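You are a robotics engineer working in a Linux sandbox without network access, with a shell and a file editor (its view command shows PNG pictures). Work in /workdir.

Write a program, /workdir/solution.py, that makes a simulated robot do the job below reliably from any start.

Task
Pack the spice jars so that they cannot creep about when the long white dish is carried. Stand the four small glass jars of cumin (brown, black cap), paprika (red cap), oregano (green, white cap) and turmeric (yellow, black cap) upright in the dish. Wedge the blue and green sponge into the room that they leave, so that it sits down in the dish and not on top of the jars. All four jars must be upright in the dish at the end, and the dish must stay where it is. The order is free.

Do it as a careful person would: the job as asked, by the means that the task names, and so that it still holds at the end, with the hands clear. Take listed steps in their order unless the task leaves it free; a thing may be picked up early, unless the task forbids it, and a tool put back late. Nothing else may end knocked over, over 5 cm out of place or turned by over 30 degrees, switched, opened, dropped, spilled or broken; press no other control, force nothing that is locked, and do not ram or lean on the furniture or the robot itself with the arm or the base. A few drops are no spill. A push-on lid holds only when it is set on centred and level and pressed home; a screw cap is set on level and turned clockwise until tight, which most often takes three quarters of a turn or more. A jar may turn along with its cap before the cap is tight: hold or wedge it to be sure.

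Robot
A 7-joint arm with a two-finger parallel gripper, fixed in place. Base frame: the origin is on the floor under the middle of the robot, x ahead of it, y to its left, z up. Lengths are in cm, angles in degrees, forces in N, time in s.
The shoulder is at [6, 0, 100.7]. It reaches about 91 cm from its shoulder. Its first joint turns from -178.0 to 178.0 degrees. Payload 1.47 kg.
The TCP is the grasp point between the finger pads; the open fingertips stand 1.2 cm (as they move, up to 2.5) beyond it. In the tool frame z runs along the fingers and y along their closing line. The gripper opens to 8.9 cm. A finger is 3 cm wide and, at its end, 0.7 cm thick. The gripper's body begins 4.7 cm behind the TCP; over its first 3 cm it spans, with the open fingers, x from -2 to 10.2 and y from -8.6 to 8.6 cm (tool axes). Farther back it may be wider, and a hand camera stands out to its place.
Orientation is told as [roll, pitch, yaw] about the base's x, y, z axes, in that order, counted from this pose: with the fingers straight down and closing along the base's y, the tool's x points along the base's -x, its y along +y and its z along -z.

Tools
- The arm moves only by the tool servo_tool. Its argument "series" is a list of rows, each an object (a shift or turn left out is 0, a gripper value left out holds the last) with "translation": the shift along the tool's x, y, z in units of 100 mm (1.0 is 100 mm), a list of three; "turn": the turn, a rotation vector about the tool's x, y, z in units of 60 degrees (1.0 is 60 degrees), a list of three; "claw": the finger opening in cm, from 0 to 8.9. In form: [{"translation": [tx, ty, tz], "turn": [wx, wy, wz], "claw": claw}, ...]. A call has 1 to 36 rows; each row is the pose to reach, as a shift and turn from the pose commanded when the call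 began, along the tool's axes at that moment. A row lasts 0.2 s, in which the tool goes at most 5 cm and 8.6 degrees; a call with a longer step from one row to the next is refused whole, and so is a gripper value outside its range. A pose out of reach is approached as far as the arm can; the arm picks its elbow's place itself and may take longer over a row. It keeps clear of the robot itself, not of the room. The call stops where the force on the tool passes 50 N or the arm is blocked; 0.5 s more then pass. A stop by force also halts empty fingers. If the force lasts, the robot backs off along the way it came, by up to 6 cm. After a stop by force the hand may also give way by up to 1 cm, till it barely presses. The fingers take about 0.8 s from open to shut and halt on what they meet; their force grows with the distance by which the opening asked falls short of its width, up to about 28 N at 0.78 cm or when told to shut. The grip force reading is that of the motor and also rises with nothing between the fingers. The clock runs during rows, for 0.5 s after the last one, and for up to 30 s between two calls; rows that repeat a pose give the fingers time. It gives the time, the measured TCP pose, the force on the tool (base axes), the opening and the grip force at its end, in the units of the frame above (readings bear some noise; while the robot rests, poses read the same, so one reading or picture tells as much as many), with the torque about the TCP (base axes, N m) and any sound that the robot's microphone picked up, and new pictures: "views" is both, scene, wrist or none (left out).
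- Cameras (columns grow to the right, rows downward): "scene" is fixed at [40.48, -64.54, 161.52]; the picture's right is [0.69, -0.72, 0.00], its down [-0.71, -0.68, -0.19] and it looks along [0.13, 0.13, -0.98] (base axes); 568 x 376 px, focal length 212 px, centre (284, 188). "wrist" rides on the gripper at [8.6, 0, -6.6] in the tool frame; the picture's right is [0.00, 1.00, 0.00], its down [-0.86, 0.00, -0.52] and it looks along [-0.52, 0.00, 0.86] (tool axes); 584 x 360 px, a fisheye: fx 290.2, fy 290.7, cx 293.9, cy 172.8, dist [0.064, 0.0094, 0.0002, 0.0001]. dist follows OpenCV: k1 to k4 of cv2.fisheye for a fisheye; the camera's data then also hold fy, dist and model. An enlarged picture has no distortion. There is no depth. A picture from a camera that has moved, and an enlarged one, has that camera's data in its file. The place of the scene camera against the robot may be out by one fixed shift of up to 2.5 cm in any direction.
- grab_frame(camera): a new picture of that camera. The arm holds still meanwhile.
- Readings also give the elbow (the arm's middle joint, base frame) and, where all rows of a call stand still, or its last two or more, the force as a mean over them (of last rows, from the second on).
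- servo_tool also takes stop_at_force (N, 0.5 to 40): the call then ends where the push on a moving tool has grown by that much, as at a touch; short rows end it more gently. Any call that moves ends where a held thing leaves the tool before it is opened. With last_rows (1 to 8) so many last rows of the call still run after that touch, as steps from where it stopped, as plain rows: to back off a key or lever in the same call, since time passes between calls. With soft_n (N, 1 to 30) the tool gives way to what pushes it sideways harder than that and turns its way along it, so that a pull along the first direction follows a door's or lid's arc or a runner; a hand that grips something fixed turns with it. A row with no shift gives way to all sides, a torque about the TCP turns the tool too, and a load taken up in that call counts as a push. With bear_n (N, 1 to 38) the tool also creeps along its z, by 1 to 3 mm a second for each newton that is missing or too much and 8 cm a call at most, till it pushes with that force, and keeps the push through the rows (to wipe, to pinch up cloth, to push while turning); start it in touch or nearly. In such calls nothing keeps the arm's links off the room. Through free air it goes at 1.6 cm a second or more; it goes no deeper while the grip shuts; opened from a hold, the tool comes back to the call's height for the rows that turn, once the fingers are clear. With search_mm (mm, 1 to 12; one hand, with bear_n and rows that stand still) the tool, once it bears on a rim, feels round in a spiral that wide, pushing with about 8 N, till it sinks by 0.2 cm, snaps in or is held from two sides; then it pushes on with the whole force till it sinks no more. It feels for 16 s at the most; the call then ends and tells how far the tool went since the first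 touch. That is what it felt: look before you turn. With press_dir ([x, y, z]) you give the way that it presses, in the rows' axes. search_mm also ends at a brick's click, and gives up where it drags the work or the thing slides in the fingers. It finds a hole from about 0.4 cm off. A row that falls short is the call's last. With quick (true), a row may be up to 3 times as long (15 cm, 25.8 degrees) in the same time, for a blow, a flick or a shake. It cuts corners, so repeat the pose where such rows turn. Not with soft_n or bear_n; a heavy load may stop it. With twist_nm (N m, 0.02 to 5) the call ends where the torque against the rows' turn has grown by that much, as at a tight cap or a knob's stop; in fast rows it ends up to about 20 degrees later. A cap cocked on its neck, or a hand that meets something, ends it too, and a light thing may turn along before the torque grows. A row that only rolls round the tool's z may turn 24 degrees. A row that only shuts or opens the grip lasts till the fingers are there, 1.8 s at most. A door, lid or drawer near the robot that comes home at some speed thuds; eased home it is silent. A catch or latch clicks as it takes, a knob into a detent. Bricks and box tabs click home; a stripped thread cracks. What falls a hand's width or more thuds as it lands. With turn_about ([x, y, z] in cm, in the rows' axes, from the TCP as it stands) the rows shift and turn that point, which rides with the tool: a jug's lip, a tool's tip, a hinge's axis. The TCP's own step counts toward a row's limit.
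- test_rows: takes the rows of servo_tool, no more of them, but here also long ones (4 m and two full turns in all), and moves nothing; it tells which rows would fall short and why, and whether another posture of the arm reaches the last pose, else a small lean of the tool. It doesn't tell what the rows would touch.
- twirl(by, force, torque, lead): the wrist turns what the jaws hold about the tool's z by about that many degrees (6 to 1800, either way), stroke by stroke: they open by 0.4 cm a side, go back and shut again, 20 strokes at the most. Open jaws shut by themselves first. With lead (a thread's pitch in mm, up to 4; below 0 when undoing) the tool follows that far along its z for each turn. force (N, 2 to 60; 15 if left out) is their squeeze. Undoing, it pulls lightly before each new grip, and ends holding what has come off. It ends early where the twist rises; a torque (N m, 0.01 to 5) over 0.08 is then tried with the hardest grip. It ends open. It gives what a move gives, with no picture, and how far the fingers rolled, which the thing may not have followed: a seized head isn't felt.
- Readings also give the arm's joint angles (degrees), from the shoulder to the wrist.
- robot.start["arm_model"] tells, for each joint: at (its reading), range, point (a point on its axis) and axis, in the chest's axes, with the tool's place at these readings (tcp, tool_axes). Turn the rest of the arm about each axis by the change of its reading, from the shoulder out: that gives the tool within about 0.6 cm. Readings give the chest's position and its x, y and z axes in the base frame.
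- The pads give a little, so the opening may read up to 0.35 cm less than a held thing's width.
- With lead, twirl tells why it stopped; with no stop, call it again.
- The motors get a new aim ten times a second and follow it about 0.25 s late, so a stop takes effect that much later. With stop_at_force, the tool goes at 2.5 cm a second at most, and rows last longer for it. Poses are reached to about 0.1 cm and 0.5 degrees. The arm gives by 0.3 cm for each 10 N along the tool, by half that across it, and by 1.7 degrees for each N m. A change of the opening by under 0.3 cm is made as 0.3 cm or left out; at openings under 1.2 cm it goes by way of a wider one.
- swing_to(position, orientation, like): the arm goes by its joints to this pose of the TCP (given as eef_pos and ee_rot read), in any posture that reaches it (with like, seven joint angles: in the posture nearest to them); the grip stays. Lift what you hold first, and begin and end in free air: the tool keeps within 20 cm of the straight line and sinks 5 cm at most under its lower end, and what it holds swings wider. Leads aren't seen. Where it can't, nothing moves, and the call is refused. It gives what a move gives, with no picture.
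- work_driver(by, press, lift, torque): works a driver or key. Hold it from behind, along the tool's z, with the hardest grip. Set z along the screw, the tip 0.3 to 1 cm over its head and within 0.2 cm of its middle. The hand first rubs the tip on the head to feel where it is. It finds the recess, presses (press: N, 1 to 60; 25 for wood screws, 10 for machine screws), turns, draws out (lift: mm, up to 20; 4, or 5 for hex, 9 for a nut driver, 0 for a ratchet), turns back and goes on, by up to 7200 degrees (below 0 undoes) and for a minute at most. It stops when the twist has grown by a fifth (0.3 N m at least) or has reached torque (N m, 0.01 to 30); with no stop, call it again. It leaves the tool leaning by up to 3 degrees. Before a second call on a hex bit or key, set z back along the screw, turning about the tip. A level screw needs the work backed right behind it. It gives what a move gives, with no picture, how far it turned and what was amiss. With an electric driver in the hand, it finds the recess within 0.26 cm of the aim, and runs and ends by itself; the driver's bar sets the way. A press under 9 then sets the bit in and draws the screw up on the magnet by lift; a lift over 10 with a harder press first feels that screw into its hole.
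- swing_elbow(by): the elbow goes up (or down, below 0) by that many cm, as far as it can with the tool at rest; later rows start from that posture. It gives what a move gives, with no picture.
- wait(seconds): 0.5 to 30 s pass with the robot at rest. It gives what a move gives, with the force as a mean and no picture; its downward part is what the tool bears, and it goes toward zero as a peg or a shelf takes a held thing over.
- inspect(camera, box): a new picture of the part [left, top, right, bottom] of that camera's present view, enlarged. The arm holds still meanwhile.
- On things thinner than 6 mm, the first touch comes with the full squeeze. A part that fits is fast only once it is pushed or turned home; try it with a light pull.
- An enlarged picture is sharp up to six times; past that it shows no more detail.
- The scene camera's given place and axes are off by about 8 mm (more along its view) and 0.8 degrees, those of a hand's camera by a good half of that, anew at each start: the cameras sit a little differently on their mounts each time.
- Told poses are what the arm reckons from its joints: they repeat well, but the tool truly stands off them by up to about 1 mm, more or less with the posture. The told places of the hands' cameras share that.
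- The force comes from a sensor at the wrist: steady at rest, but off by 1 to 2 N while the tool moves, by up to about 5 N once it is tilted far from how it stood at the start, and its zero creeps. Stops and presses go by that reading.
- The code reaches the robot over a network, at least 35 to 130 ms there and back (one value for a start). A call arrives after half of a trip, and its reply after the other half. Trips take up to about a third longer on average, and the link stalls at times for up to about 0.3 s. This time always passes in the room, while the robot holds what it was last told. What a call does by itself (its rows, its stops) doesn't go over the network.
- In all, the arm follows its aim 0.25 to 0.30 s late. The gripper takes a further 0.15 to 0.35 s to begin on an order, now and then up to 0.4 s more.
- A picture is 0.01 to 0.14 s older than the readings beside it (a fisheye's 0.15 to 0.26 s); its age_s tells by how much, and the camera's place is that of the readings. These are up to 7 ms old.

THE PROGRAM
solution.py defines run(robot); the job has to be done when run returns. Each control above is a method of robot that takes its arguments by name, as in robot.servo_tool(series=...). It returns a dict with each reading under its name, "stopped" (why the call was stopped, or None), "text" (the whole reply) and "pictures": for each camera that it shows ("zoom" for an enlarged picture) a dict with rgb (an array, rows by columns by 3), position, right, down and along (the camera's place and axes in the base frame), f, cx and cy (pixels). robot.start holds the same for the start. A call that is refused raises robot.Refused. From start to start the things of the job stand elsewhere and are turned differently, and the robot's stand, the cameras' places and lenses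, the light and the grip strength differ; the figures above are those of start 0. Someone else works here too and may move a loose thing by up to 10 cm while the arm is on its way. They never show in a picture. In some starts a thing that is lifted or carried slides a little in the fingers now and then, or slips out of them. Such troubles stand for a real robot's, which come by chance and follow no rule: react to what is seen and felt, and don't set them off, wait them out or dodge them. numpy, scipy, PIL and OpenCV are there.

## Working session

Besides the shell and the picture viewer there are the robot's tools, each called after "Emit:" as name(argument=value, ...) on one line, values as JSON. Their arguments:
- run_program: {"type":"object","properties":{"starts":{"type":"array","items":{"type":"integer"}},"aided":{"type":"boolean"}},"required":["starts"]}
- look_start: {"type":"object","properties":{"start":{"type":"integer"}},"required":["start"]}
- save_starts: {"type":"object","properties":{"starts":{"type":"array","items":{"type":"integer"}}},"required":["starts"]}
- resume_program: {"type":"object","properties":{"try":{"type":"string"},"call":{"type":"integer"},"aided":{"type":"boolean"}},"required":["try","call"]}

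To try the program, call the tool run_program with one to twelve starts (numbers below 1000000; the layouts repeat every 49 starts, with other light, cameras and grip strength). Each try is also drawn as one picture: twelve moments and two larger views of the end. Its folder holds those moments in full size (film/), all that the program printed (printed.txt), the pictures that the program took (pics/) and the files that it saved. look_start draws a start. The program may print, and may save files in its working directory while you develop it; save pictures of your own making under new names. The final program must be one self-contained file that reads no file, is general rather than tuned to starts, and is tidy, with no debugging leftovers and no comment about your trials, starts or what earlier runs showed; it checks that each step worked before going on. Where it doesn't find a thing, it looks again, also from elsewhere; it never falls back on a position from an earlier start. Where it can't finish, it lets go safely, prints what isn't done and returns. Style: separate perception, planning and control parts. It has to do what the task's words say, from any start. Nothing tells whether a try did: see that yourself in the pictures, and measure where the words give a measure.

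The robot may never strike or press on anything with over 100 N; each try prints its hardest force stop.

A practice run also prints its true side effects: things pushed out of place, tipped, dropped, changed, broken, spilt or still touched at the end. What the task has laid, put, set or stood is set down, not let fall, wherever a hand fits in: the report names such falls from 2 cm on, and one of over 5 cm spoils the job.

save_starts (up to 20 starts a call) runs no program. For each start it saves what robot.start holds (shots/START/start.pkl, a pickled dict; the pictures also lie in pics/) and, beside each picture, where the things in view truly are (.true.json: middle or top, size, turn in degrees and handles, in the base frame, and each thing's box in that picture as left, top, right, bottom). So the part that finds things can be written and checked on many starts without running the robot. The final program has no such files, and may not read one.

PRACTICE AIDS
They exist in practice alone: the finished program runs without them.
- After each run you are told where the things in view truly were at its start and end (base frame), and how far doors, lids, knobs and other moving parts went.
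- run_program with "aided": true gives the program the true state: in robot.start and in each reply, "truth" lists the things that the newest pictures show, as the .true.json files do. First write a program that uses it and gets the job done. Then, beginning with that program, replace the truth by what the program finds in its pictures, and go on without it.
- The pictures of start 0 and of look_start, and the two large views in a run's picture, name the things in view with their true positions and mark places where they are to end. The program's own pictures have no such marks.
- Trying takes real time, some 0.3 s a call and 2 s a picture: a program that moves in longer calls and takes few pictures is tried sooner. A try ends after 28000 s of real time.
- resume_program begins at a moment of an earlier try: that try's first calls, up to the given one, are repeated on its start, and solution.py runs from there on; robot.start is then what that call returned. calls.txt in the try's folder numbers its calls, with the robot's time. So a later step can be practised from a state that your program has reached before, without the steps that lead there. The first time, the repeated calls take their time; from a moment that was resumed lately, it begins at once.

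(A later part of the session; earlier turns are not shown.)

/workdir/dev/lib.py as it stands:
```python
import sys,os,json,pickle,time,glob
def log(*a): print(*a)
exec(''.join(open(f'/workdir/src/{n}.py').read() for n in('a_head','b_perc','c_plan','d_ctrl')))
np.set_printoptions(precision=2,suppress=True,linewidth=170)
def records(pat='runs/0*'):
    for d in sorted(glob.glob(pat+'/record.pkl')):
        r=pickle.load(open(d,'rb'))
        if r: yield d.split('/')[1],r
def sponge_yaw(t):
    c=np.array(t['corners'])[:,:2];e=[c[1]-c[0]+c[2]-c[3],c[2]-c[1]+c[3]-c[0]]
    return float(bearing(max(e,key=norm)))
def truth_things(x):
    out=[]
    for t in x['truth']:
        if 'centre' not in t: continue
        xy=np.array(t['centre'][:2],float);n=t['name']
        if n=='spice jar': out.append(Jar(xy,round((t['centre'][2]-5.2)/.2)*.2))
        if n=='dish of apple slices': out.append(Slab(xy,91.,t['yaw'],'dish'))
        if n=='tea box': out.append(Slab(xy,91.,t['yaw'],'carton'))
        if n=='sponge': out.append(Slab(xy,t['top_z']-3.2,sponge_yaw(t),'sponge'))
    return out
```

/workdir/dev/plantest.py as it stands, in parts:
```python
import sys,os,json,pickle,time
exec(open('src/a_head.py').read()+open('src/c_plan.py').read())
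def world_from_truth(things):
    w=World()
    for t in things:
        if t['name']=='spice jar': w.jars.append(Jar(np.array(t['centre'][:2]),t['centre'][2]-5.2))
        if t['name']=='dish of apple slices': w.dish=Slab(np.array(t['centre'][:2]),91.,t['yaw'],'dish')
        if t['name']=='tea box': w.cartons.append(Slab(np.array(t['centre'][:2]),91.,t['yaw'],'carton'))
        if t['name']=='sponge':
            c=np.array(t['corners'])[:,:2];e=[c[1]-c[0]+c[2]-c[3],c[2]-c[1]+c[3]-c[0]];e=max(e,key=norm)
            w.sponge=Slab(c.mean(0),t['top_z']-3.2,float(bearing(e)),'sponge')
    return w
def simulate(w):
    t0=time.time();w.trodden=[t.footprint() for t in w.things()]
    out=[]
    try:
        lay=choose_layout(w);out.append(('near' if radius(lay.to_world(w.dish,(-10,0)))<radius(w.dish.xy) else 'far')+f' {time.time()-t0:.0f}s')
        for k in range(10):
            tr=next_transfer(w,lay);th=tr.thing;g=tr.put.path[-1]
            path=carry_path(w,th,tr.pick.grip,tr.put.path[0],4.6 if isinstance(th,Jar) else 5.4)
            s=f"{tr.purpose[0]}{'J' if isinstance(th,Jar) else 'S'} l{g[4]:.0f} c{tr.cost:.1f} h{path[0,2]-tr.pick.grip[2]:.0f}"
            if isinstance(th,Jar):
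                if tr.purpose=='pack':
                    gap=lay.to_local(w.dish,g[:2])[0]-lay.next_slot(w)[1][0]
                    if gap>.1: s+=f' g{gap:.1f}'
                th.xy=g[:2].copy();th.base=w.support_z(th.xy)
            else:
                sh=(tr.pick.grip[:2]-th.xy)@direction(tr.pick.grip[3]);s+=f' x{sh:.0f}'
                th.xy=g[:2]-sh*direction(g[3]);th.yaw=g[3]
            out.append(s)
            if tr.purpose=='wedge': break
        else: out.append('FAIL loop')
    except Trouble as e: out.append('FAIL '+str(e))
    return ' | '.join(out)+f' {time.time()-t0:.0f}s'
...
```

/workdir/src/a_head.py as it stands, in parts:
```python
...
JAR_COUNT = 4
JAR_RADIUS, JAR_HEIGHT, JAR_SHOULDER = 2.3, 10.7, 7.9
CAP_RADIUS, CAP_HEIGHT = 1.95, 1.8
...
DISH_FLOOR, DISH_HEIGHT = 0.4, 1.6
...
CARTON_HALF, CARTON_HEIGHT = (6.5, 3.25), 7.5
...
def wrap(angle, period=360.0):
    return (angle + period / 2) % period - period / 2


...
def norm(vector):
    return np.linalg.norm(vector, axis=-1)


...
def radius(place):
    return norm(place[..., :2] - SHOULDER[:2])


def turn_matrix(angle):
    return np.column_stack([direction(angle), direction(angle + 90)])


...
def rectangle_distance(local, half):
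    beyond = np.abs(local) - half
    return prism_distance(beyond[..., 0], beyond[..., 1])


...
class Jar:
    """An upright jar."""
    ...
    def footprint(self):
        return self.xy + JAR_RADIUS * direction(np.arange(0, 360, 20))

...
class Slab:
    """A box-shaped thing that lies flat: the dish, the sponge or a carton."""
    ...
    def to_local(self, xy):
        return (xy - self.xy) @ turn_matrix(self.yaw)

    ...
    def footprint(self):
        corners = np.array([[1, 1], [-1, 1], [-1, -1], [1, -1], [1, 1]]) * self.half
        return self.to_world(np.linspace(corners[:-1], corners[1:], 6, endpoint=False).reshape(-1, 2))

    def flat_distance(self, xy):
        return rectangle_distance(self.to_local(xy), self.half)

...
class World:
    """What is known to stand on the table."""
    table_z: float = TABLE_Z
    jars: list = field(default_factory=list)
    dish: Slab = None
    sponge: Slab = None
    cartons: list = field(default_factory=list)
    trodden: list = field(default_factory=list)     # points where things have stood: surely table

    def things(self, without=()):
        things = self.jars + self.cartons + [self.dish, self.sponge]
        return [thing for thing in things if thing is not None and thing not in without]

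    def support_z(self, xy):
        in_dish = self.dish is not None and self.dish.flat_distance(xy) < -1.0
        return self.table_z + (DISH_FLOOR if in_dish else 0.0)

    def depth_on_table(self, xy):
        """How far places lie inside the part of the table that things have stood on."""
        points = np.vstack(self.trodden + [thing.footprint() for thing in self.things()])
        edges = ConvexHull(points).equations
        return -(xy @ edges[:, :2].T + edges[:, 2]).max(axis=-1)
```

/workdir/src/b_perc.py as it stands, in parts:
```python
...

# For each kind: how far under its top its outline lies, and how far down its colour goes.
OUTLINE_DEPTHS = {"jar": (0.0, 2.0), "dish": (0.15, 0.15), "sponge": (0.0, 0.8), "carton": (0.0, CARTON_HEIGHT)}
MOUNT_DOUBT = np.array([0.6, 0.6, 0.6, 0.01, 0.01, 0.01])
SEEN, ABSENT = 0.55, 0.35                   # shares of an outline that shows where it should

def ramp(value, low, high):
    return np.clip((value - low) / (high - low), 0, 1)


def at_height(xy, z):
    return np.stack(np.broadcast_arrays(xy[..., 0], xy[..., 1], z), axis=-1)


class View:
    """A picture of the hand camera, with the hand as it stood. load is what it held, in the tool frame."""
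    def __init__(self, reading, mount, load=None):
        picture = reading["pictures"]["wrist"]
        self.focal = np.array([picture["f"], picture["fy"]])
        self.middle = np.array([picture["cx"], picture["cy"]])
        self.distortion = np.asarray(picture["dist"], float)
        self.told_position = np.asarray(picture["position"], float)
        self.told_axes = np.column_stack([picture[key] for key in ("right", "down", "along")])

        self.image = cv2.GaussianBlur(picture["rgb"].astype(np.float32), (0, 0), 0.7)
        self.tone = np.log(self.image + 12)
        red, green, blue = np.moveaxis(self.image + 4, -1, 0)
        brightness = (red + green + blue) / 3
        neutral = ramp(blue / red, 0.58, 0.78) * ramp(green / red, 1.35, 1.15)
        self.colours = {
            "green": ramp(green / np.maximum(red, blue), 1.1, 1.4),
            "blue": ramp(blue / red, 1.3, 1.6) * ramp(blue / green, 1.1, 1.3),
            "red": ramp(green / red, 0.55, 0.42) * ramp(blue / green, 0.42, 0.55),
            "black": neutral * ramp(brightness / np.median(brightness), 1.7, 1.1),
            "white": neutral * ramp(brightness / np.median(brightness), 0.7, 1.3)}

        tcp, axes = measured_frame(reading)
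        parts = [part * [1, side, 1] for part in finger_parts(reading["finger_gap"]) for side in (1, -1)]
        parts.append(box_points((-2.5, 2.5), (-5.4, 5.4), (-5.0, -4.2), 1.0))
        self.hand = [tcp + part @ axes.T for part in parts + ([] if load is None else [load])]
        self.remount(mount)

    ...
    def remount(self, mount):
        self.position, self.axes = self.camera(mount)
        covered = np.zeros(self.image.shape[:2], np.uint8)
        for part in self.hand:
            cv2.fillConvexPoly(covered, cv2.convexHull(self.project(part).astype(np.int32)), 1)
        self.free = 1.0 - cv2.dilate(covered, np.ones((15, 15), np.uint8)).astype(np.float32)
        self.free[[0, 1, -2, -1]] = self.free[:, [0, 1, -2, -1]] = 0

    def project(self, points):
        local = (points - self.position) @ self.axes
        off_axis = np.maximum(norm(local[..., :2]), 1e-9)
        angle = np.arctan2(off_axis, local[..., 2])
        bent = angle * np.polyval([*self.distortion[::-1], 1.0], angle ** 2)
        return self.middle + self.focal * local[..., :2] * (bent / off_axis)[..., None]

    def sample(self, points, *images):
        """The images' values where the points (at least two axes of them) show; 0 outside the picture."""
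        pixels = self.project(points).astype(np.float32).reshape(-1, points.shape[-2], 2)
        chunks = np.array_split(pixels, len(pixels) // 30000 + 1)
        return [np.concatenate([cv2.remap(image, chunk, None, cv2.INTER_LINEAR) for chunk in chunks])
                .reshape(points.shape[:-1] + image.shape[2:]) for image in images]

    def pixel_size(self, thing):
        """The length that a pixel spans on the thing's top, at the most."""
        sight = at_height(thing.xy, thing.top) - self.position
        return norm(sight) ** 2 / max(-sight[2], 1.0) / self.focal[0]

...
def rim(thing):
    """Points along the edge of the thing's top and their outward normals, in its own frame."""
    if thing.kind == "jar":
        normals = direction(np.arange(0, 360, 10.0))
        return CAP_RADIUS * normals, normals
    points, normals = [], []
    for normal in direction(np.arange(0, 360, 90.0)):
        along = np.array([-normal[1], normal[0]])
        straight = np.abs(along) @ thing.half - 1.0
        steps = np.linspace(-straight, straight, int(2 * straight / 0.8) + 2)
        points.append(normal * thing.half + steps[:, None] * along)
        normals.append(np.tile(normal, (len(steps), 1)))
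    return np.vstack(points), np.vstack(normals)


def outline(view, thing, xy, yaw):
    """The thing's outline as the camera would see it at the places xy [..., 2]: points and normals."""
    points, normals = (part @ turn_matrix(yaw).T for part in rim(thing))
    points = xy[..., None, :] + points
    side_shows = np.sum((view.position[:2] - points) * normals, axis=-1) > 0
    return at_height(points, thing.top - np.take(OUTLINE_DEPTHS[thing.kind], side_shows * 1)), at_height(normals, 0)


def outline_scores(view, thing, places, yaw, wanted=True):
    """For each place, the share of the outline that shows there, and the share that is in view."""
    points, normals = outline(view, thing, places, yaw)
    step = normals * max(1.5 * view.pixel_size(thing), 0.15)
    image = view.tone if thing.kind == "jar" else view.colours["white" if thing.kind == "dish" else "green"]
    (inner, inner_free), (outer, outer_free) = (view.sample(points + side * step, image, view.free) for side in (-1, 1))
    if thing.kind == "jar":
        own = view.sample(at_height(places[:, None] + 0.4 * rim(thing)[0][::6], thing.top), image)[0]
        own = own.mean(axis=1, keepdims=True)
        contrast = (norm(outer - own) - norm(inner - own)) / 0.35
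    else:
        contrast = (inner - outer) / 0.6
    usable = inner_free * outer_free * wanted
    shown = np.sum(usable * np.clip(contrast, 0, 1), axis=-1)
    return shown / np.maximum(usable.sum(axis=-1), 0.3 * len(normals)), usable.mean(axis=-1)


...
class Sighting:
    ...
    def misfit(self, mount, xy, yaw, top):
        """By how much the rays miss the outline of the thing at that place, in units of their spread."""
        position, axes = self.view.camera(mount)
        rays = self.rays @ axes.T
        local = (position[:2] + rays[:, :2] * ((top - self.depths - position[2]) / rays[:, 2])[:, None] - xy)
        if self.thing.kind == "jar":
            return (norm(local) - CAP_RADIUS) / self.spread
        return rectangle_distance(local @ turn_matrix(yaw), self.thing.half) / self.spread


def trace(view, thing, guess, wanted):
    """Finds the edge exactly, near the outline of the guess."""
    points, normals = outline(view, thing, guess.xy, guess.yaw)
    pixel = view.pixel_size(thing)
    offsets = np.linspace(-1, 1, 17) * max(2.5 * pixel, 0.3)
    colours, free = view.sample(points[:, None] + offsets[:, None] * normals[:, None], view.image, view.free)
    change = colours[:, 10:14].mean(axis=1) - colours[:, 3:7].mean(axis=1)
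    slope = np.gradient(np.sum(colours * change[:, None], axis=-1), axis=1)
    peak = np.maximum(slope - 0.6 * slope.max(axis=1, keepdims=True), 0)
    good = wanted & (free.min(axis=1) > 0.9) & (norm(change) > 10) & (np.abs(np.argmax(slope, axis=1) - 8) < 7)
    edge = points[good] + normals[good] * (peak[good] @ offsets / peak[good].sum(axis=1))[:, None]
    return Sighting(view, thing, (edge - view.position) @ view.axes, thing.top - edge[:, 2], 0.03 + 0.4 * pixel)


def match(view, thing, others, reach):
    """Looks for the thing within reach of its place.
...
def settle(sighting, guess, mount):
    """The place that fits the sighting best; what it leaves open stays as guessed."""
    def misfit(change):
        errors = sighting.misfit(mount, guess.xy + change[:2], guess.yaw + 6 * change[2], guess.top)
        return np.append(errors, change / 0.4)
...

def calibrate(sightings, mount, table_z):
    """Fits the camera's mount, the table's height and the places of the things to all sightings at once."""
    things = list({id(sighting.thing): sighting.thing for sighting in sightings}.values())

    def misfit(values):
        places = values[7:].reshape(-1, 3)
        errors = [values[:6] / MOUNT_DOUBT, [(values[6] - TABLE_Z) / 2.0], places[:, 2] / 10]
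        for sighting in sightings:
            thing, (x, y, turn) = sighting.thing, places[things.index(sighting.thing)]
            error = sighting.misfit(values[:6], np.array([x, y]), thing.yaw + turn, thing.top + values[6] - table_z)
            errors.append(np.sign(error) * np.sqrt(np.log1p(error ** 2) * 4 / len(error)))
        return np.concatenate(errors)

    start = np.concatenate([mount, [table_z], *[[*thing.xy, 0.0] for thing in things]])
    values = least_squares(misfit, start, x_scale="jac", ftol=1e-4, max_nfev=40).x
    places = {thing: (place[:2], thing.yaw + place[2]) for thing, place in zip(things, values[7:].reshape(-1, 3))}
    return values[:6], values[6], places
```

```bash
cd /workdir && sed -i 's/^MOUNT_DOUBT = .*/MOUNT_DOUBT = np.array([0.5, 0.5, 1.0, 0.007, 0.007, 0.007])/' src/b_perc.py && cat > tmp/bias.py <<'E'
exec(open('dev/lib.py').read())
import collections
M=pickle.load(open('tmp/mounts.pkl','rb'))
D=collections.defaultdict(list);SC=collections.defaultdict(list)
for name,r in records():
    if name not in M: continue
    for x in r:
        if x['held']!='NoneType' or x['eef_pos'][2]<105: continue
        v=View(x,M[name]);T=truth_things(x)
        for t in T:
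            if v.pixel_size(t)>0.16: continue
            sc,g,s=match(v,t,[o for o in T if o is not t],0.4)
            if sc is None: continue
            kind=t.kind
            if kind=='jar':
                c=v.sample(at_height(t.xy,t.top)[None],v.image)[0][0];kind='red' if c[1]<.5*c[0] else 'black' if c.mean()<100 else 'white'
            SC[kind].append(sc)
            if sc<SEEN: continue
            e=s.misfit(M[name],t.xy,t.yaw,t.top)*s.spread
            rays=s.rays@v.axes.T;p=v.position+rays*((t.top-s.depths-v.position[2])/rays[:,2])[:,None]
            if t.kind=='jar': n=(p[:,:2]-t.xy)/norm(p[:,:2]-t.xy)[:,None];end=np.zeros(len(p),bool)
            else:
                l=t.to_local(p[:,:2]);end=(np.abs(l)-t.half).argmax(1)==0;n=np.where(end[:,None],np.sign(l)*[1,0],np.sign(l)*[0,1])@turn_matrix(t.yaw).T
            facing=np.sum((v.position[:2]-p[:,:2])*n,1)/(v.position[2]-t.top)
            D[kind].append(np.column_stack([facing,e,end]))
for k,d in D.items():
    d=np.vstack(d);print(k,'scores',np.percentile(SC[k],[0,2,10,50]),len(SC[k]))
    for end in (0,1):
        out=[]
        for lo,hi in zip([-2,-.6,-.3,-.1,0,.1,.3,.6],[-.6,-.3,-.1,0,.1,.3,.6,2]):
            m=(d[:,0]>=lo)&(d[:,0]<hi)&(d[:,2]==end)
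            if m.sum()>10: q=np.percentile(d[m,1],[25,50,75]);out.append(f'[{lo},{hi}] {q[1]:+.2f}({q[2]-q[0]:.2f})')
        if out: print('   ',end,' '.join(out))
E
python3 tmp/bias.py
```

```text
white scores [0.6  0.62 0.94 1.  ] 89
    0 [-2,-0.6] +0.05(0.08) [-0.6,-0.3] +0.02(0.08) [-0.3,-0.1] +0.01(0.10) [-0.1,0] +0.02(0.10) [0,0.1] +0.01(0.09) [0.1,0.3] +0.02(0.10) [0.3,0.6] +0.09(0.11) [0.6,2] +0.09(0.20)
sponge scores [0.   0.   0.5  0.77] 104
    0 [-2,-0.6] -0.05(0.17) [-0.6,-0.3] -0.05(0.27) [-0.3,-0.1] -0.08(0.16) [-0.1,0] -0.05(0.12) [0,0.1] -0.11(0.15) [0.1,0.3] -0.29(0.14) [0.3,0.6] -0.17(0.32) [0.6,2] -0.26(0.27)
    1 [-2,-0.6] -0.03(0.21) [-0.6,-0.3] -0.11(0.18) [-0.3,-0.1] -0.08(0.10) [-0.1,0] -0.23(0.19) [0,0.1] -0.16(0.31) [0.1,0.3] -0.20(0.28) [0.3,0.6] -0.28(0.13) [0.6,2] -0.21(0.11)
black scores [0.39 0.71 0.78 0.94] 196
    0 [-2,-0.6] -0.01(0.09) [-0.6,-0.3] -0.02(0.10) [-0.3,-0.1] -0.04(0.12) [-0.1,0] -0.01(0.11) [0,0.1] +0.05(0.24) [0.1,0.3] +0.02(0.16) [0.3,0.6] +0.03(0.09) [0.6,2] +0.08(0.13)
dish scores [0.55 0.58 0.67 0.86] 148
    0 [-2,-0.6] +0.10(0.25) [-0.6,-0.3] +0.03(0.15) [-0.3,-0.1] +0.06(0.11) [-0.1,0] +0.06(0.14) [0,0.1] +0.10(0.13) [0.1,0.3] +0.15(0.16) [0.3,0.6] -0.19(0.45) [0.6,2] -0.21(0.04)
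    1 [-2,-0.6] +0.25(0.13) [-0.6,-0.3] +0.12(0.12) [-0.3,-0.1] +0.08(0.20) [-0.1,0] +0.04(0.10) [0,0.1] -0.03(0.45) [0.1,0.3] +0.06(0.29) [0.3,0.6] +0.20(0.08)
carton scores [0.   0.32 0.8  0.99] 22
    0 [-2,-0.6] +0.05(0.13) [-0.6,-0.3] +0.06(0.08) [-0.3,-0.1] +0.01(0.17) [-0.1,0] -0.00(0.08) [0.1,0.3] -0.11(0.08) [0.3,0.6] -0.08(0.11) [0.6,2] -0.12(0.03)
    1 [-2,-0.6] +0.11(0.18) [-0.3,-0.1] +0.02(0.07) [0.1,0.3] -0.09(0.04)
red scores [0.51 0.65 0.74 0.87] 113
    0 [-2,-0.6] -0.00(0.10) [-0.6,-0.3] -0.01(0.10) [-0.3,-0.1] -0.03(0.12) [-0.1,0] +0.00(0.10) [0,0.1] +0.02(0.12) [0.1,0.3] +0.01(0.10) [0.3,0.6] +0.02(0.18) [0.6,2] -0.13(0.34)
```

```bash
cd /workdir && python3 - <<'E'
p='src/b_perc.py';s=open(p).read()
s=s.replace('''# For each kind: how far under its top its outline lies, and how far down its colour goes.
OUTLINE_DEPTHS = {"jar": (0.0, 2.0), "dish": (0.15, 0.15), "sponge": (0.0, 0.8), "carton": (0.0, CARTON_HEIGHT)}
''','''COLOURS = {"dish": "white", "sponge": "green", "carton": "green"}
COLOUR_DEPTHS = {"jar": 2.05, "dish": 0.0, "sponge": 0.4, "carton": CARTON_HEIGHT}     # down its sides
EDGE_GROWTHS = {"jar": 0.0, "dish": 0.05, "sponge": -0.12, "carton": 0.0}              # of its top over its size
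CAP_COLOURS = ("red", "white", "black")
''')
s=s.replace("points.append(normal * thing.half + steps[:, None] * along)","points.append(normal * (thing.half + EDGE_GROWTHS[thing.kind]) + steps[:, None] * along)")
s=s.replace("return at_height(points, thing.top - np.take(OUTLINE_DEPTHS[thing.kind], side_shows * 1)), at_height(normals, 0)","return at_height(points, thing.top - COLOUR_DEPTHS[thing.kind] * side_shows), at_height(normals, 0)")
s=s.replace('''view.colours["white" if thing.kind == "dish" else "green"]''','view.colours[COLOURS[thing.kind]]')
s=s.replace("rectangle_distance(local @ turn_matrix(yaw), self.thing.half) / self.spread","rectangle_distance(local @ turn_matrix(yaw), self.thing.half + EDGE_GROWTHS[self.thing.kind]) / self.spread")
s=s.replace('''            "blue": ramp(blue / red, 1.3, 1.6) * ramp(blue / green, 1.1, 1.3),
''','')
s=s.replace('''    edge = points[good]''','''    if thing.kind == "dish":
        good &= np.sum((view.position - points) * normals, axis=1) < 0.3 * (view.position[2] - thing.top)
    edge = points[good]''')
s+='''

def plan_grid(spacing):
    """Places [row, column, xy] that cover the arm's reach."""
    return np.stack(np.meshgrid(np.arange(-50, 100, spacing), np.arange(-96, 96, spacing)), axis=-1)


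def kernel_grid(extent, spacing):
    steps = np.arange(-np.ceil(extent / spacing), np.ceil(extent / spacing) + 1) * spacing
    return np.stack(np.meshgrid(steps, steps), axis=-1)


def mean_over(image, mask):
    return cv2.filter2D(image, -1, (mask / mask.sum()).astype(np.float32), borderType=cv2.BORDER_CONSTANT)


def peaks(response, least, apart, count):
    """Indices of the highest local maxima."""
    found = np.argwhere((response > least) & (response == ndimage.maximum_filter(response, apart)))
    return [tuple(index) for index in found[np.argsort(-response[tuple(found.T)])][:count]]


def cap_candidates(view, top):
    """Places at that height where an even patch of a cap's colour has an edge all round it."""
    grid, rings = plan_grid(0.25), norm(kernel_grid(2.5, 0.25))
    slopes = np.hypot(*[norm(np.gradient(view.tone, axis=axis)) for axis in (0, 1)])
    cap_coloured = np.max([view.colours[colour] for colour in CAP_COLOURS], axis=0) * view.free
    edges, coloured = view.sample(at_height(grid, top), ramp(slopes, 0.03, 0.16).astype(np.float32), cap_coloured)
    response = mean_over(edges, np.abs(rings - CAP_RADIUS) < 0.2) - mean_over(edges, rings < 1.1)
    response *= (mean_over(coloured, rings < 1.3) > 0.6) & (np.abs(radius(grid) - 52) < 38)
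    return [grid[index] for index in peaks(response, 0.3, 9, 16)]


def slab_candidates(views, kind, base):
    """Slabs of that kind, where the views together show a patch of its colour and size."""
    grid, model = plan_grid(0.5), Slab(np.zeros(2), base, 0.0, kind)
    seen = [view.sample(at_height(grid, model.top), view.colours[COLOURS[kind]], view.free) for view in views]
    votes = sum(free * (2 * colour - 1) for colour, free in seen) / np.maximum(sum(free for _, free in seen), 1)
    yaws, responses = np.arange(0, 180, 6.0), []
    for yaw in yaws:
        distance = replace(model, yaw=yaw).flat_distance(kernel_grid(norm(model.half) + 2, 0.5))
        responses.append(mean_over(votes, distance < 0) - mean_over(votes, (distance > 0) & (distance < 1.5)))
    response = np.max(responses, axis=0) * (np.abs(radius(grid) - 58) < 42)
    best_yaws = yaws[np.argmax(responses, axis=0)]
    return [replace(model, xy=grid[index], yaw=best_yaws[index]) for index in peaks(response, 0.4, 9, 4)]


def weigh(views, thing, others, reach):
    """How strongly the views speak for the thing (or against, below 0), and where it fits them best."""
    evidence, best, finest = 0.0, thing, np.inf
    for view in views:
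        if view.pixel_size(thing) < COARSEST_PIXEL:
            score, guess, _ = match(view, thing, others, reach)
            if score is not None:
                evidence += score - SEEN
                if score > SEEN and view.pixel_size(thing) < finest:
                    best, finest = guess, view.pixel_size(thing)
    return evidence, best
'''
s=s.replace('''SEEN, ABSENT''','''COARSEST_PIXEL = 0.42                       # views that resolve a thing worse than this tell nothing
SEEN, ABSENT''')
open(p,'w').write(s)
E
cat > tmp/det.py <<'E'
exec(open('dev/lib.py').read())
M=pickle.load(open('tmp/mounts.pkl','rb'))
for name,r in records():
    t0=time.time()
    views=[View(x,np.zeros(6)) for x in r[:5]]
    T={(t.kind,tuple(t.xy)):t for x in r[:5] for t in truth_things(x)}.values()
    c=[]
    for v in views:
        for xy in cap_candidates(v,101.7):
            j=Jar(xy,91.)
            if v.pixel_size(j)<COARSEST_PIXEL:
                sc,g,_=match(v,j,[],0.5)
                if sc and sc>SEEN and all(norm(g.xy-o.xy)>1 for o in c): c.append(g)
    out=[]
    for j in c:
        e,b=weigh(views,j,[],1.5);d=min(norm(b.xy-t.xy) for t in T if t.kind=='jar')
        out.append((round(float(e),2),round(float(d),1)))
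    print(name,len(c),sorted(out,reverse=True)[:10])
    for kind in('dish','sponge','carton'):
        out=[]
        for s in slab_candidates(views,kind,91.):
            e,b=weigh(views,s,[],1.5);t=[t for t in T if t.kind==kind]
            out.append((round(float(e),2),round(float(norm(b.xy-t[0].xy)),1),round(wrap(b.yaw-t[0].yaw,180))))
        print('    ',kind,out,end='')
    print(' ',round(time.time()-t0))
E
python3 tmp/det.py
```

```text
009_start3 31 [(1.61, 0.5), (1.35, 0.7), (1.35, 0.3), (1.17, 0.2), (0.87, 0.4), (0.84, 0.2), (0.83, 0.1), (0.75, 26.1), (0.43, 41.7), (0.41, 29.9)]
     dish [(1.47, 0.4, 1), (-0.16, 84.5, -21), (-0.34, 79.9, -21), (-0.17, 95.6, -63)]     sponge [(1.8, 0.4, 1), (-0.55, 67.8, -25), (-0.13, 30.9, 53), (0.13, 63.7, -26)]Traceback (most recent call last):
  File "/workdir/tmp/det.py", line 23, in <module>
    out.append((round(float(e),2),round(float(norm(b.xy-t[0].xy)),1),round(wrap(b.yaw-t[0].yaw,180))))
                                                        ~^^^
IndexError: list index out of range
```

```bash
cd /workdir && cat >> dev/lib.py <<'E'
def first_truth(r):
    T=[]
    for x in r:
        if x['held']!='NoneType': break
        for t in truth_things(x):
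            if all(norm(t.xy-o.xy)>.5 for o in T): T.append(t)
    return T
E
cat > tmp/det.py <<'E'
exec(open('dev/lib.py').read())
M=pickle.load(open('tmp/mounts.pkl','rb'))
tiles=[]
for name,r in records():
    t0=time.time()
    views=[View(x,np.zeros(6)) for x in r[:5]]
    T=first_truth(r)
    c=[]
    for v in views:
        for xy in cap_candidates(v,101.7):
            j=Jar(xy,91.)
            if v.pixel_size(j)<COARSEST_PIXEL:
                sc,g,_=match(v,j,[],0.5)
                if sc and sc>SEEN and all(norm(g.xy-o.xy)>1 for o in c): c.append(g)
    out=[];kept=[]
    for e,b in sorted((weigh(views,j,[],1.2) for j in c),key=lambda a:-a[0]):
        if any(norm(b.xy-o.xy)<3.8 for o in kept): continue
        kept.append(b);d=min(norm(b.xy-t.xy) for t in T if t.kind=='jar')
        out.append((round(float(e),2),round(float(d),1)))
        if d>2 and e>0.45:
            v=min(views,key=lambda v:norm(v.project(at_height(b.xy,b.top))-v.middle));px=v.project(at_height(b.xy,b.top))
            tiles.append(cv2.resize(cv2.getRectSubPix(np.clip(v.image*1.5,0,255).astype(np.uint8),(60,60),tuple(px)),(150,150)))
    print(name,len(c),out[:7])
    for kind in('dish','sponge','carton'):
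        out=[]
        for s in slab_candidates(views,kind,91.):
            e,b=weigh(views,s,[],1.5);t=[t for t in T if t.kind==kind]
            if e>0: out.append((round(float(e),2),round(float(norm(b.xy-t[0].xy)),1) if t else None))
        print('    ',kind,out,end='')
    print(' ',round(time.time()-t0))
tiles+=[tiles[0]*0]*(-len(tiles)%10)
cv2.imwrite('tmp/m.png',np.vstack([np.hstack(tiles[i:i+10]) for i in range(0,len(tiles),10)])[...,::-1])
E
python3 tmp/det.py
```

```text
009_start3 31 [(1.61, 0.5), (1.35, 0.7), (0.87, 0.4), (0.84, 0.2), (0.75, 26.1), (0.43, 41.7), (0.41, 29.9)]
     dish [(1.47, 0.4)]     sponge [(1.8, 0.4), (0.13, 63.7)]     carton []  3
009_start9 31 [(1.79, 0.9), (1.31, 1.3), (0.95, 1.0), (0.89, 1.6), (0.56, 65.0), (0.55, 59.7), (0.31, 71.8)]
     dish [(1.21, 1.0)]     sponge [(1.8, 0.7), (0.0, 37.8)]     carton [(0.63, 1.2)]  3
010_start0 23 [(1.51, 0.5), (1.22, 0.7), (0.9, 1.0), (0.57, 0.4), (0.23, 38.7), (0.2, 55.3), (0.17, 69.5)]
     dish [(0.57, 0.7), (0.07, 80.9)]     sponge [(0.9, 0.8), (0.2, 30.1)]     carton [(0.37, 1.4)]  2
010_start1 40 [(1.68, 0.5), (1.35, 0.5), (1.23, 1.3), (0.98, 1.8), (0.57, 13.7), (0.54, 80.4), (0.44, 75.6)]
     dish [(1.47, 0.7), (0.11, 8.5)]     sponge [(0.27, 95.0), (0.18, 47.5), (0.23, 89.5)]     carton [(0.23, 1.2)]  3
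010_start10 28 [(1.8, 0.7), (1.33, 1.5), (0.9, 0.7), (0.75, 1.3), (0.58, 61.9), (0.49, 62.1), (0.41, 69.0)]
     dish [(1.76, 0.9)]     sponge [(0.88, 0.4), (0.35, 41.3), (0.2, 85.9), (0.23, 80.3)]     carton []  2
010_start11 16 [(1.77, 0.5), (1.53, 0.7), (1.23, 0.6), (0.94, 0.7), (0.35, 43.4), (0.32, 51.1), (0.3, 54.7)]
     dish [(1.62, 0.6)]     sponge [(0.9, 0.8)]     carton [(0.95, 1.0)]  2
010_start12 31 [(1.8, 0.2), (1.09, 0.2), (0.78, 1.6), (0.56, 48.9), (0.48, 51.3), (0.45, 0.5), (0.33, 48.7)]
     dish [(1.75, 0.5)]     sponge [(1.06, 0.2), (0.45, 25.8)]     carton []  2
010_start16 29 [(1.79, 0.1), (1.32, 0.4), (0.84, 0.4), (0.82, 0.3), (0.49, 47.4), (0.47, 60.8), (0.44, 48.7)]
     dish [(1.25, 0.2)]     sponge [(0.45, 0.1), (0.23, 49.2)]     carton []  2
010_start4 25 [(2.24, 0.2), (1.33, 0.2), (0.75, 1.6), (0.61, 0.5), (0.61, 59.2), (0.51, 53.9), (0.42, 28.8)]
     dish [(1.76, 0.4)]     sponge [(1.8, 0.1), (0.24, 32.3)]     carton [(0.78, 0.5)]  3
010_start5 34 [(1.8, 0.8), (1.18, 1.3), (1.07, 0.4), (0.45, 3.6), (0.45, 80.7), (0.4, 71.9), (0.33, 76.9)]
     dish [(1.71, 0.8)]     sponge [(1.8, 0.8), (0.1, 41.0)]     carton []  2
010_start6 27 [(1.89, 0.8), (1.13, 0.6), (1.09, 0.4), (0.61, 57.2), (0.61, 1.1), (0.57, 63.9), (0.47, 72.4)]
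     dish [(1.67, 0.2)]     sponge [(1.8, 0.4), (0.01, 29.7)]     carton [(0.31, 70.2)]  2
010_start7 34 [(1.99, 0.6), (1.8, 0.9), (1.02, 0.6), (0.88, 0.6), (0.71, 16.3), (0.52, 44.3), (0.52, 5.1)]
     dish [(1.54, 0.8)]     sponge [(0.9, 0.7), (0.14, 82.4), (0.12, 77.0)]     carton []  2
010_start8 36 [(1.4, 0.6), (0.81, 0.8), (0.54, 55.6), (0.45, 0.5), (0.45, 0.2), (0.41, 11.3), (0.41, 58.8)]
     dish [(1.57, 0.2)]     sponge [(0.9, 0.5), (0.33, 47.9)]     carton [(0.53, 70.7)]  2
```

View /workdir/tmp/m.png

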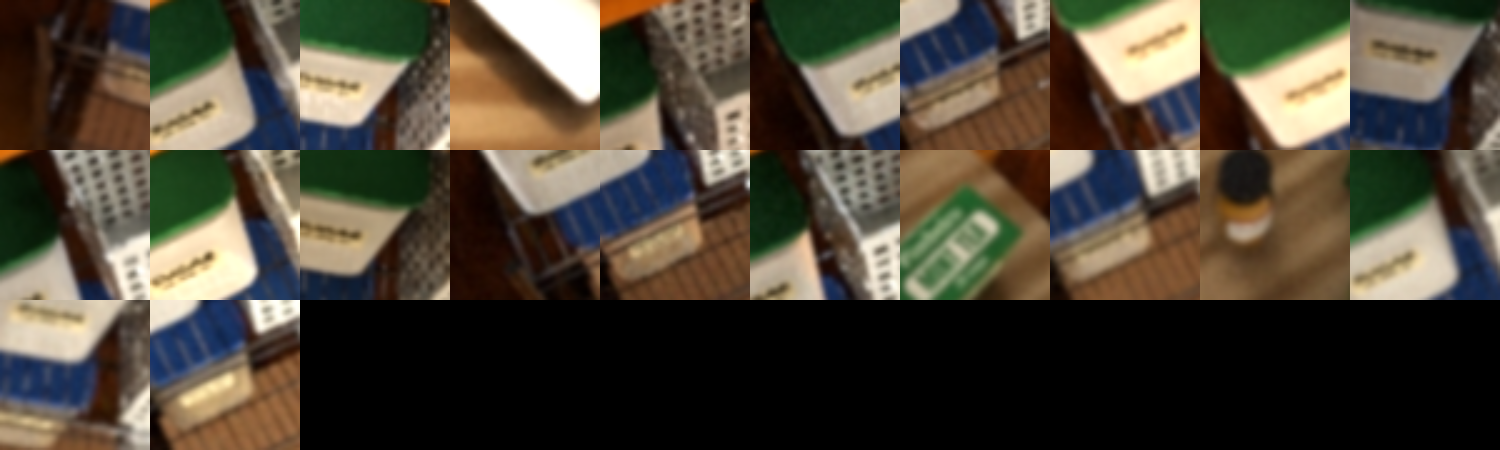

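```bash
cd /workdir && python3 - <<'E'
p='src/b_perc.py';s=open(p).read()
s=s.replace('''            "white": neutral * ramp(brightness / np.median(brightness), 0.7, 1.3)}
''','''            "white": neutral * ramp(brightness / np.median(brightness), 0.7, 1.3),
            "table": ramp(blue / green, 0.45, 0.55) * ramp(blue / red, 0.85, 0.75) * ramp(green / red, 0.58, 0.66)}
        self.colours["cap"] = np.max([self.colours[colour] for colour in ("red", "white", "black")], axis=0)
''')
s=s.replace('CAP_COLOURS = ("red", "white", "black")\n','')
s=s.replace('''        own = view.sample(at_height(places[:, None] + 0.4 * rim(thing)[0][::6], thing.top), image)[0]
        own = own.mean(axis=1, keepdims=True)
        contrast = (norm(outer - own) - norm(inner - own)) / 0.35
    else:
        contrast = (inner - outer) / 0.6
    usable = inner_free * outer_free * wanted
    shown = np.sum(usable * np.clip(contrast, 0, 1), axis=-1)
''','''        spots = at_height(places[:, None] + 0.55 * rim(thing)[0][::4], thing.top)
        top, coloured = view.sample(spots, image, view.colours["cap"])
        own = top.mean(axis=1, keepdims=True)
        plain = ramp(norm(top - own).mean(axis=1), 0.4, 0.18) * ramp(coloured.mean(axis=1), 0.15, 0.5)
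        contrast = ramp(norm(outer - own) - norm(inner - own), 0, 0.35) * plain[:, None]
    else:
        contrast = ramp(inner - outer, 0, 0.6)
    usable = inner_free * outer_free * wanted
    shown = np.sum(usable * contrast, axis=-1)
''')
s=s.replace('''    cap_coloured = np.max([view.colours[colour] for colour in CAP_COLOURS], axis=0) * view.free
    edges, coloured = view.sample(at_height(grid, top), ramp(slopes, 0.03, 0.16).astype(np.float32), cap_coloured)
''','''    edges, coloured = view.sample(at_height(grid, top), ramp(slopes, 0.03, 0.16), view.colours["cap"] * view.free)
''')
s=s.replace('''    seen = [view.sample(at_height(grid, model.top), view''','''    points = at_height(grid, model.top - COLOUR_DEPTHS[kind] / 2)
    seen = [view.sample(points, view''')
s=s.replace('''def weigh(views''','''def on_table(view, thing):
    """Whether the table shows around the thing."""
    points, normals = (part @ turn_matrix(thing.yaw).T for part in rim(thing))
    around = at_height(thing.xy + points + np.array([2.0, 4.5, 7.0])[:, None, None] * normals, thing.base)
    table, free = view.sample(around, view.colours["table"], view.free)
    return np.sum(table * free) > 0.22 * free.sum()


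def weigh(views''')
s=s.replace('''                evidence += score - SEEN
''','''                score *= on_table(view, guess)
                evidence += score - SEEN
''')
s+='''

def best_supported(views, candidates, others, count, reach):
    """Up to that many of the candidates that the views bear out and that leave each other room."""
    found = []
    for evidence, thing in sorted((weigh(views, thing, others, reach) for thing in candidates), key=lambda pair: -pair[0]):
        solid = [other for other in others + found if other.kind != "dish" and thing.kind != "dish"]
        clear = all(other.distance(at_height(thing.xy, other.base)) > 1.3 for other in solid)
        if evidence > 0.12 and clear and len(found) < count:
            found.append(thing)
    return found


def find_jars(views, base, others, count, reach):
    candidates = []
    for view in views:
        for xy in cap_candidates(view, base + JAR_HEIGHT):
            if all(norm(xy - other.xy) > 1.2 for other in candidates + others if other.kind == "jar"):
                evidence, jar = weigh([view], Jar(xy, base), others, 0.5)
                if evidence > 0:
                    candidates.append(jar)
    return best_supported(views, candidates, others, count, reach)


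class Eyes:
    """Keeps the world model true to the pictures."""

    def __init__(self):
        self.world = World()
        self.mount = np.zeros(6)
        self.views = []         # those taken since the table last changed
        self.confirmed = []     # the things that the newest view showed
        self.changes = 0        # how often a thing has turned out to be elsewhere

    def add_view(self, reading, load=None):
        self.views.append(View(reading, self.mount, load))

    def missing(self):
        """The names of the job's things whose places are not known."""
        return (["a jar"] * (len(self.world.jars) < JAR_COUNT) + ["the dish"] * (self.world.dish is None)
                + ["the sponge"] * (self.world.sponge is None))

    def find(self, reach=0.8):
        """Searches the views for whatever is missing."""
        world, views = self.world, self.views
        for kind in ("dish", "sponge", "carton"):
            if getattr(world, kind) is None:
                candidates = slab_candidates(views, kind, world.table_z)
                for slab in best_supported(views, candidates, world.things(), 1, reach + 0.8):
                    world.add(slab)
        if len(world.jars) < JAR_COUNT:
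            for jar in find_jars(views, world.table_z, world.things(), JAR_COUNT - len(world.jars), reach):
                world.add(jar)

    def calibrate(self):
        """Works out from the views so far how the camera sits on the hand and how high the table is."""
        world = self.world
        for reach in (2.0, 0.6):
            matches = [match(view, thing, world.things(without=[thing]), reach) for view in self.views
                       for thing in world.things() if view.pixel_size(thing) < COARSEST_PIXEL]
            sightings = [sighting for score, _, sighting in matches if score and score > SEEN]
            self.mount, world.table_z, places = fit_mount(sightings, self.mount, world.table_z)
            for thing in world.things():
                thing.xy, thing.yaw = places.get(thing, (thing.xy, thing.yaw))
                thing.base = world.support_z(thing)
            for view in self.views:
                view.remount(self.mount)

    def track(self):
        """Checks each thing against the newest view: sharpens its place, or drops it if it is not there."""
        world, view = self.world, self.views[-1]
        self.confirmed, gone = [], []
        for thing in sorted(world.things(), key=lambda thing: -thing.top):
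            pixel = view.pixel_size(thing)
            if pixel > 0.3:
                continue
            score, guess, sighting = match(view, thing, world.things(without=[thing] + gone), 1.2)
            if score is None:
                continue
            if score > SEEN:
                found = settle(sighting, guess, self.mount)
                shift = norm(found.footprint() - thing.footprint()).max()
                self.changes += shift > 1.0
                if pixel < 0.16 or shift > 0.8:
                    thing.xy, thing.yaw = found.xy, found.yaw
                    thing.base = world.support_z(thing)
                self.confirmed.append(thing)
            elif score < ABSENT:
                gone.append(thing)
        for thing in gone:
            world.remove(thing)
            self.changes += 1
            self.views = [view]
'''
s=s.replace('def calibrate(sightings, mount, table_z)','def fit_mount(sightings, mount, table_z)')
open(p,'w').write(s)
p='src/a_head.py';s=open(p).read()
i=s.index('    cartons: list');
s=s[:i]+'''    carton: Slab = None
    trodden: list = field(default_factory=list)     # outlines of things that have stood there: surely table

    def things(self, without=()):
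        things = self.jars + [self.dish, self.sponge, self.carton]
        return [thing for thing in things if thing is not None and thing not in without]

    def add(self, thing):
        if thing.kind == "jar":
            self.jars.append(thing)
        else:
            setattr(self, thing.kind, thing)
        thing.base = self.support_z(thing)

    def remove(self, thing):
        self.trodden.append(thing.footprint())
        if thing.kind == "jar":
            self.jars.remove(thing)
        else:
            setattr(self, thing.kind, None)

    def support_z(self, thing):
        """The height of its underside: on the table, in the dish, or aslant on the dish's rim."""
        if self.dish is None or thing.kind == "dish":
            return self.table_z
        outside = self.dish.flat_distance(thing.xy + 0.7 * (thing.footprint() - thing.xy))
        if outside.max() < 0:
            return self.table_z + DISH_FLOOR
        return self.table_z + (0.7 * DISH_HEIGHT if outside.min() < 0 else 0.0)

    def depth_on_table(self, xy):
        """How far places lie inside the part of the table that things have stood on."""
        points = np.vstack(self.trodden + [thing.footprint() for thing in self.things()])
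        edges = ConvexHull(points).equations
        return -(xy @ edges[:, :2].T + edges[:, 2]).max(axis=-1)
'''
open(p,'w').write(s)
p='dev/plantest.py';s=open(p).read()
s=s.replace("w.cartons.append(Slab(np.array(t['centre'][:2]),91.,t['yaw'],'carton'))","w.carton=Slab(np.array(t['centre'][:2]),91.,t['yaw'],'carton')").replace("w.support_z(th.xy)","w.support_z(th)")
open(p,'w').write(s)
E
cat > tmp/det.py <<'E'
exec(open('dev/lib.py').read())
M=pickle.load(open('tmp/mounts.pkl','rb'))
def err(w,T):
    o=[]
    for t in w.things():
        c=[u for u in T if u.kind==t.kind]
        if not c: o.append(t.kind[0]+'?');continue
        u=min(c,key=lambda u:norm(u.xy-t.xy));o.append(f"{t.kind[0]}{norm(u.xy-t.xy):.2f}"+(f"/{wrap(u.yaw-t.yaw,180):.0f}" if t.kind!='jar' else ''))
    return ' '.join(o)
for name,r in records(sys.argv[1] if len(sys.argv)>1 else 'runs/0*'):
    t0=time.time();T=first_truth(r)
    e=Eyes()
    for x in r[:5]: e.add_view(x)
    e.find(1.2);a=err(e.world,T)
    for x in r[5:12]: e.add_view(x)
    e.calibrate();e.find()
    print(name,a,'|',err(e.world,T),'| z',round(e.world.table_z,2),e.mount[:3]-M[name][:3],round(time.time()-t0))
E
python3 tmp/det.py
```

```text
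009_start3 j0.66 j0.34 j0.51 j0.10 d0.45/-1 s0.36/-1 | j0.12 j0.19 j0.14 j0.14 d0.16/-0 s0.19/-0 | z 90.78 [-0.07 -0.18  0.26] 6
009_start9 j0.87 j1.25 j1.04 j1.56 d1.03/1 s0.81/1 | j0.24 j0.25 j0.22 j0.20 d0.27/0 s0.24/0 | z 90.64 [ 0.26 -0.08  0.42] 5
010_start0 j0.75 j1.01 j0.51 j0.38 d0.73/0 s0.81/1 c1.50/1 | j0.05 j0.08 j0.04 j0.08 d0.15/0 s0.09/-0 c0.11/0 | z 90.86 [ 0.04 -0.11  0.1 ] 4
010_start1 j0.45 j0.53 j1.36 j1.75 d0.69/0 s95.05/-48 | j0.07 j0.20 j0.22 j0.19 d0.01/-0 s95.84/-51 | z 90.66 [-0.07 -0.12  0.41] 6
010_start10 j0.68 j1.54 j0.74 j1.41 d0.90/0 s0.40/0 | j0.09 j0.13 j0.14 j0.04 d0.02/0 s0.23/1 c1.77/1 | z 90.76 [-0.07 -0.15  0.26] 5
010_start11 j0.49 j0.66 j1.07 j0.67 d0.63/0 s0.51/-1 | j0.08 j0.13 j0.16 j0.19 d0.08/-0 s0.16/-0 | z 90.9 [-0.1  -0.03  0.12] 6
010_start12 j0.22 j0.23 j1.50 j0.53 d0.47/-0 s0.21/-0 | j0.36 j0.36 j0.40 j0.29 d0.37/-0 s0.30/1 | z 90.56 [-0.26 -0.16  0.5 ] 5
010_start16 j0.11 j0.35 j0.36 j0.31 d0.20/1 s0.10/2 | j0.20 j0.07 j0.18 j0.13 d0.19/-0 s0.18/-0 | z 90.74 [ 0.13 -0.19  0.28] 5
010_start4 j0.22 j0.29 j0.36 j0.52 d0.41/-0 s0.10/0 | j0.24 j0.19 j0.15 j0.19 d0.30/-0 s0.22/1 | z 90.88 [ 0.18 -0.1   0.08] 6
010_start5 j0.76 j1.24 j0.43 j80.63 d0.83/1 s0.91/1 | j0.14 j0.09 j0.18 j81.73 d0.13/-0 s0.09/1 | z 90.61 [-0.09 -0.13  0.38] 5
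010_start6 j0.61 j0.57 j0.27 j0.96 d0.22/-0 s0.42/1 | j0.10 j0.13 j0.10 j0.18 d0.13/-0 s0.19/0 | z 90.66 [-0.02 -0.04  0.35] 6
010_start7 j0.85 j0.73 j0.88 j0.64 d0.76/-0 s0.68/-1 c0.80/-0 | j0.23 j0.05 j0.12 j0.13 d0.21/-0 s0.04/0 c0.03/-0 | z 90.73 [ 0.08 -0.24  0.32] 5
010_start8 j0.54 j0.51 j14.88 j0.49 d0.23/-1 s0.50/1 | j0.08 j0.09 j14.68 j0.22 d0.29/-0 s0.16/-0 | z 90.84 [-0.   -0.21  0.13] 6
```

```bash
cd /workdir && cat > tmp/dbg.py <<'E'
exec(open('dev/lib.py').read())
M=pickle.load(open('tmp/mounts.pkl','rb'))
tiles=[]
def tile(v,t,sc):
    px=v.project(at_height(t.xy,t.top));im=cv2.resize(cv2.getRectSubPix(np.clip(v.image*1.5,0,255).astype(np.uint8),(100,100),tuple(px)),(300,300))
    c=cv2.resize(cv2.getRectSubPix((v.colours[COLOURS.get(t.kind,'cap')]*255).astype(np.uint8),(100,100),tuple(px)),(300,300))[...,None].repeat(3,2)
    for p in v.project(outline(v,t,t.xy,t.yaw)[0]):
        for i in(im,c): cv2.circle(i,tuple(((p-px)*3+150).astype(int).tolist()),1,(255,0,255),-1)
    cv2.putText(im,f'{sc}',(2,14),0,.5,(255,255,0));tiles.append(np.vstack([im,c]))
for name,kind in (('009_start3','carton'),('010_start16','carton'),('010_start5','jar'),('010_start8','jar')):
    r=pickle.load(open(f'runs/{name}/record.pkl','rb'));T=first_truth(r)
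    views=[View(x,M[name]) for x in r[:5]]
    if kind=='carton': print([(s.xy,s.yaw) for s in slab_candidates(views,kind,91.)],[(t.xy,t.yaw) for t in T if t.kind==kind])
    for t in T:
        if t.kind!=kind: continue
        row=[]
        for v in views:
            if v.pixel_size(t)>.6: continue
            sc,g,_=match(v,t,[],.5)
            if sc is None: continue
            row.append((round(v.pixel_size(t),2),round(sc,2),bool(on_table(v,t))))
            if kind=='carton' or sc<.6 or not on_table(v,t): tile(v,g,np.round(row[-1],2))
        print(name,t.xy,np.array(row).tolist())
tiles=tiles[:12];tiles+=[tiles[0]*0]*(-len(tiles)%6)
cv2.imwrite('tmp/m.png',np.vstack([np.hstack(tiles[i:i+6]) for i in range(0,len(tiles),6)])[...,::-1])
E
python3 tmp/dbg.py
```

```text
[(array([ 46., -21.]), np.float64(114.0)), (array([ 10.5, -78. ]), np.float64(78.0)), (array([ 20. , -78.5]), np.float64(96.0)), (array([ 53.5, -51. ]), np.float64(150.0))] [(array([ 53.1, -54.8]), -90.0)]
009_start3 [ 53.1 -54.8] [[0.57, 0.6800000071525574, 1.0], [0.4, 0.6600000262260437, 1.0], [0.3, 0.8100000023841858, 1.0], [0.31, 0.9399999976158142, 1.0]]
[(array([35.5, 24. ]), np.float64(84.0)), (array([35., 21.]), np.float64(84.0)), (array([ 57.5, -64. ]), np.float64(48.0)), (array([ 56.5, -69.5]), np.float64(132.0))] [(array([79. , -5.4]), -45.0)]
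010_start16 [79.  -5.4] [[0.53, 0.0, 1.0], [0.36, 0.7599999904632568, 1.0], [0.29, 0.949999988079071, 1.0], [0.34, 0.7400000095367432, 1.0], [0.49, 0.9200000166893005, 1.0]]
010_start5 [52.3 49.4] [[0.28, 0.75, 1.0], [0.26, 0.9900000095367432, 1.0], [0.36, 0.9900000095367432, 1.0]]
010_start5 [85.8 12.6] [[0.37, 0.9100000262260437, 1.0], [0.34, 0.49000000953674316, 1.0], [0.45, 0.5199999809265137, 1.0]]
010_start5 [37.6 43.7] [[0.21, 0.8999999761581421, 1.0], [0.21, 0.9300000071525574, 1.0], [0.31, 1.0, 1.0]]
010_start5 [66.9 10.6] [[0.38, 1.0, 1.0], [0.25, 1.0, 1.0], [0.23, 1.0, 1.0], [0.32, 1.0, 1.0]]
010_start8 [32.5 54.8] [[0.22, 0.6700000166893005, 1.0], [0.26, 0.7900000214576721, 1.0], [0.39, 0.9800000190734863, 1.0]]
010_start8 [63.3 12.8] [[0.35, 1.0, 1.0], [0.24, 1.0, 1.0], [0.22, 0.9800000190734863, 1.0], [0.31, 0.6000000238418579, 1.0]]
010_start8 [22.8 36.8] [[0.17, 1.0, 1.0]]
010_start8 [44.2  1.2] [[0.16, 1.0, 1.0]]
```

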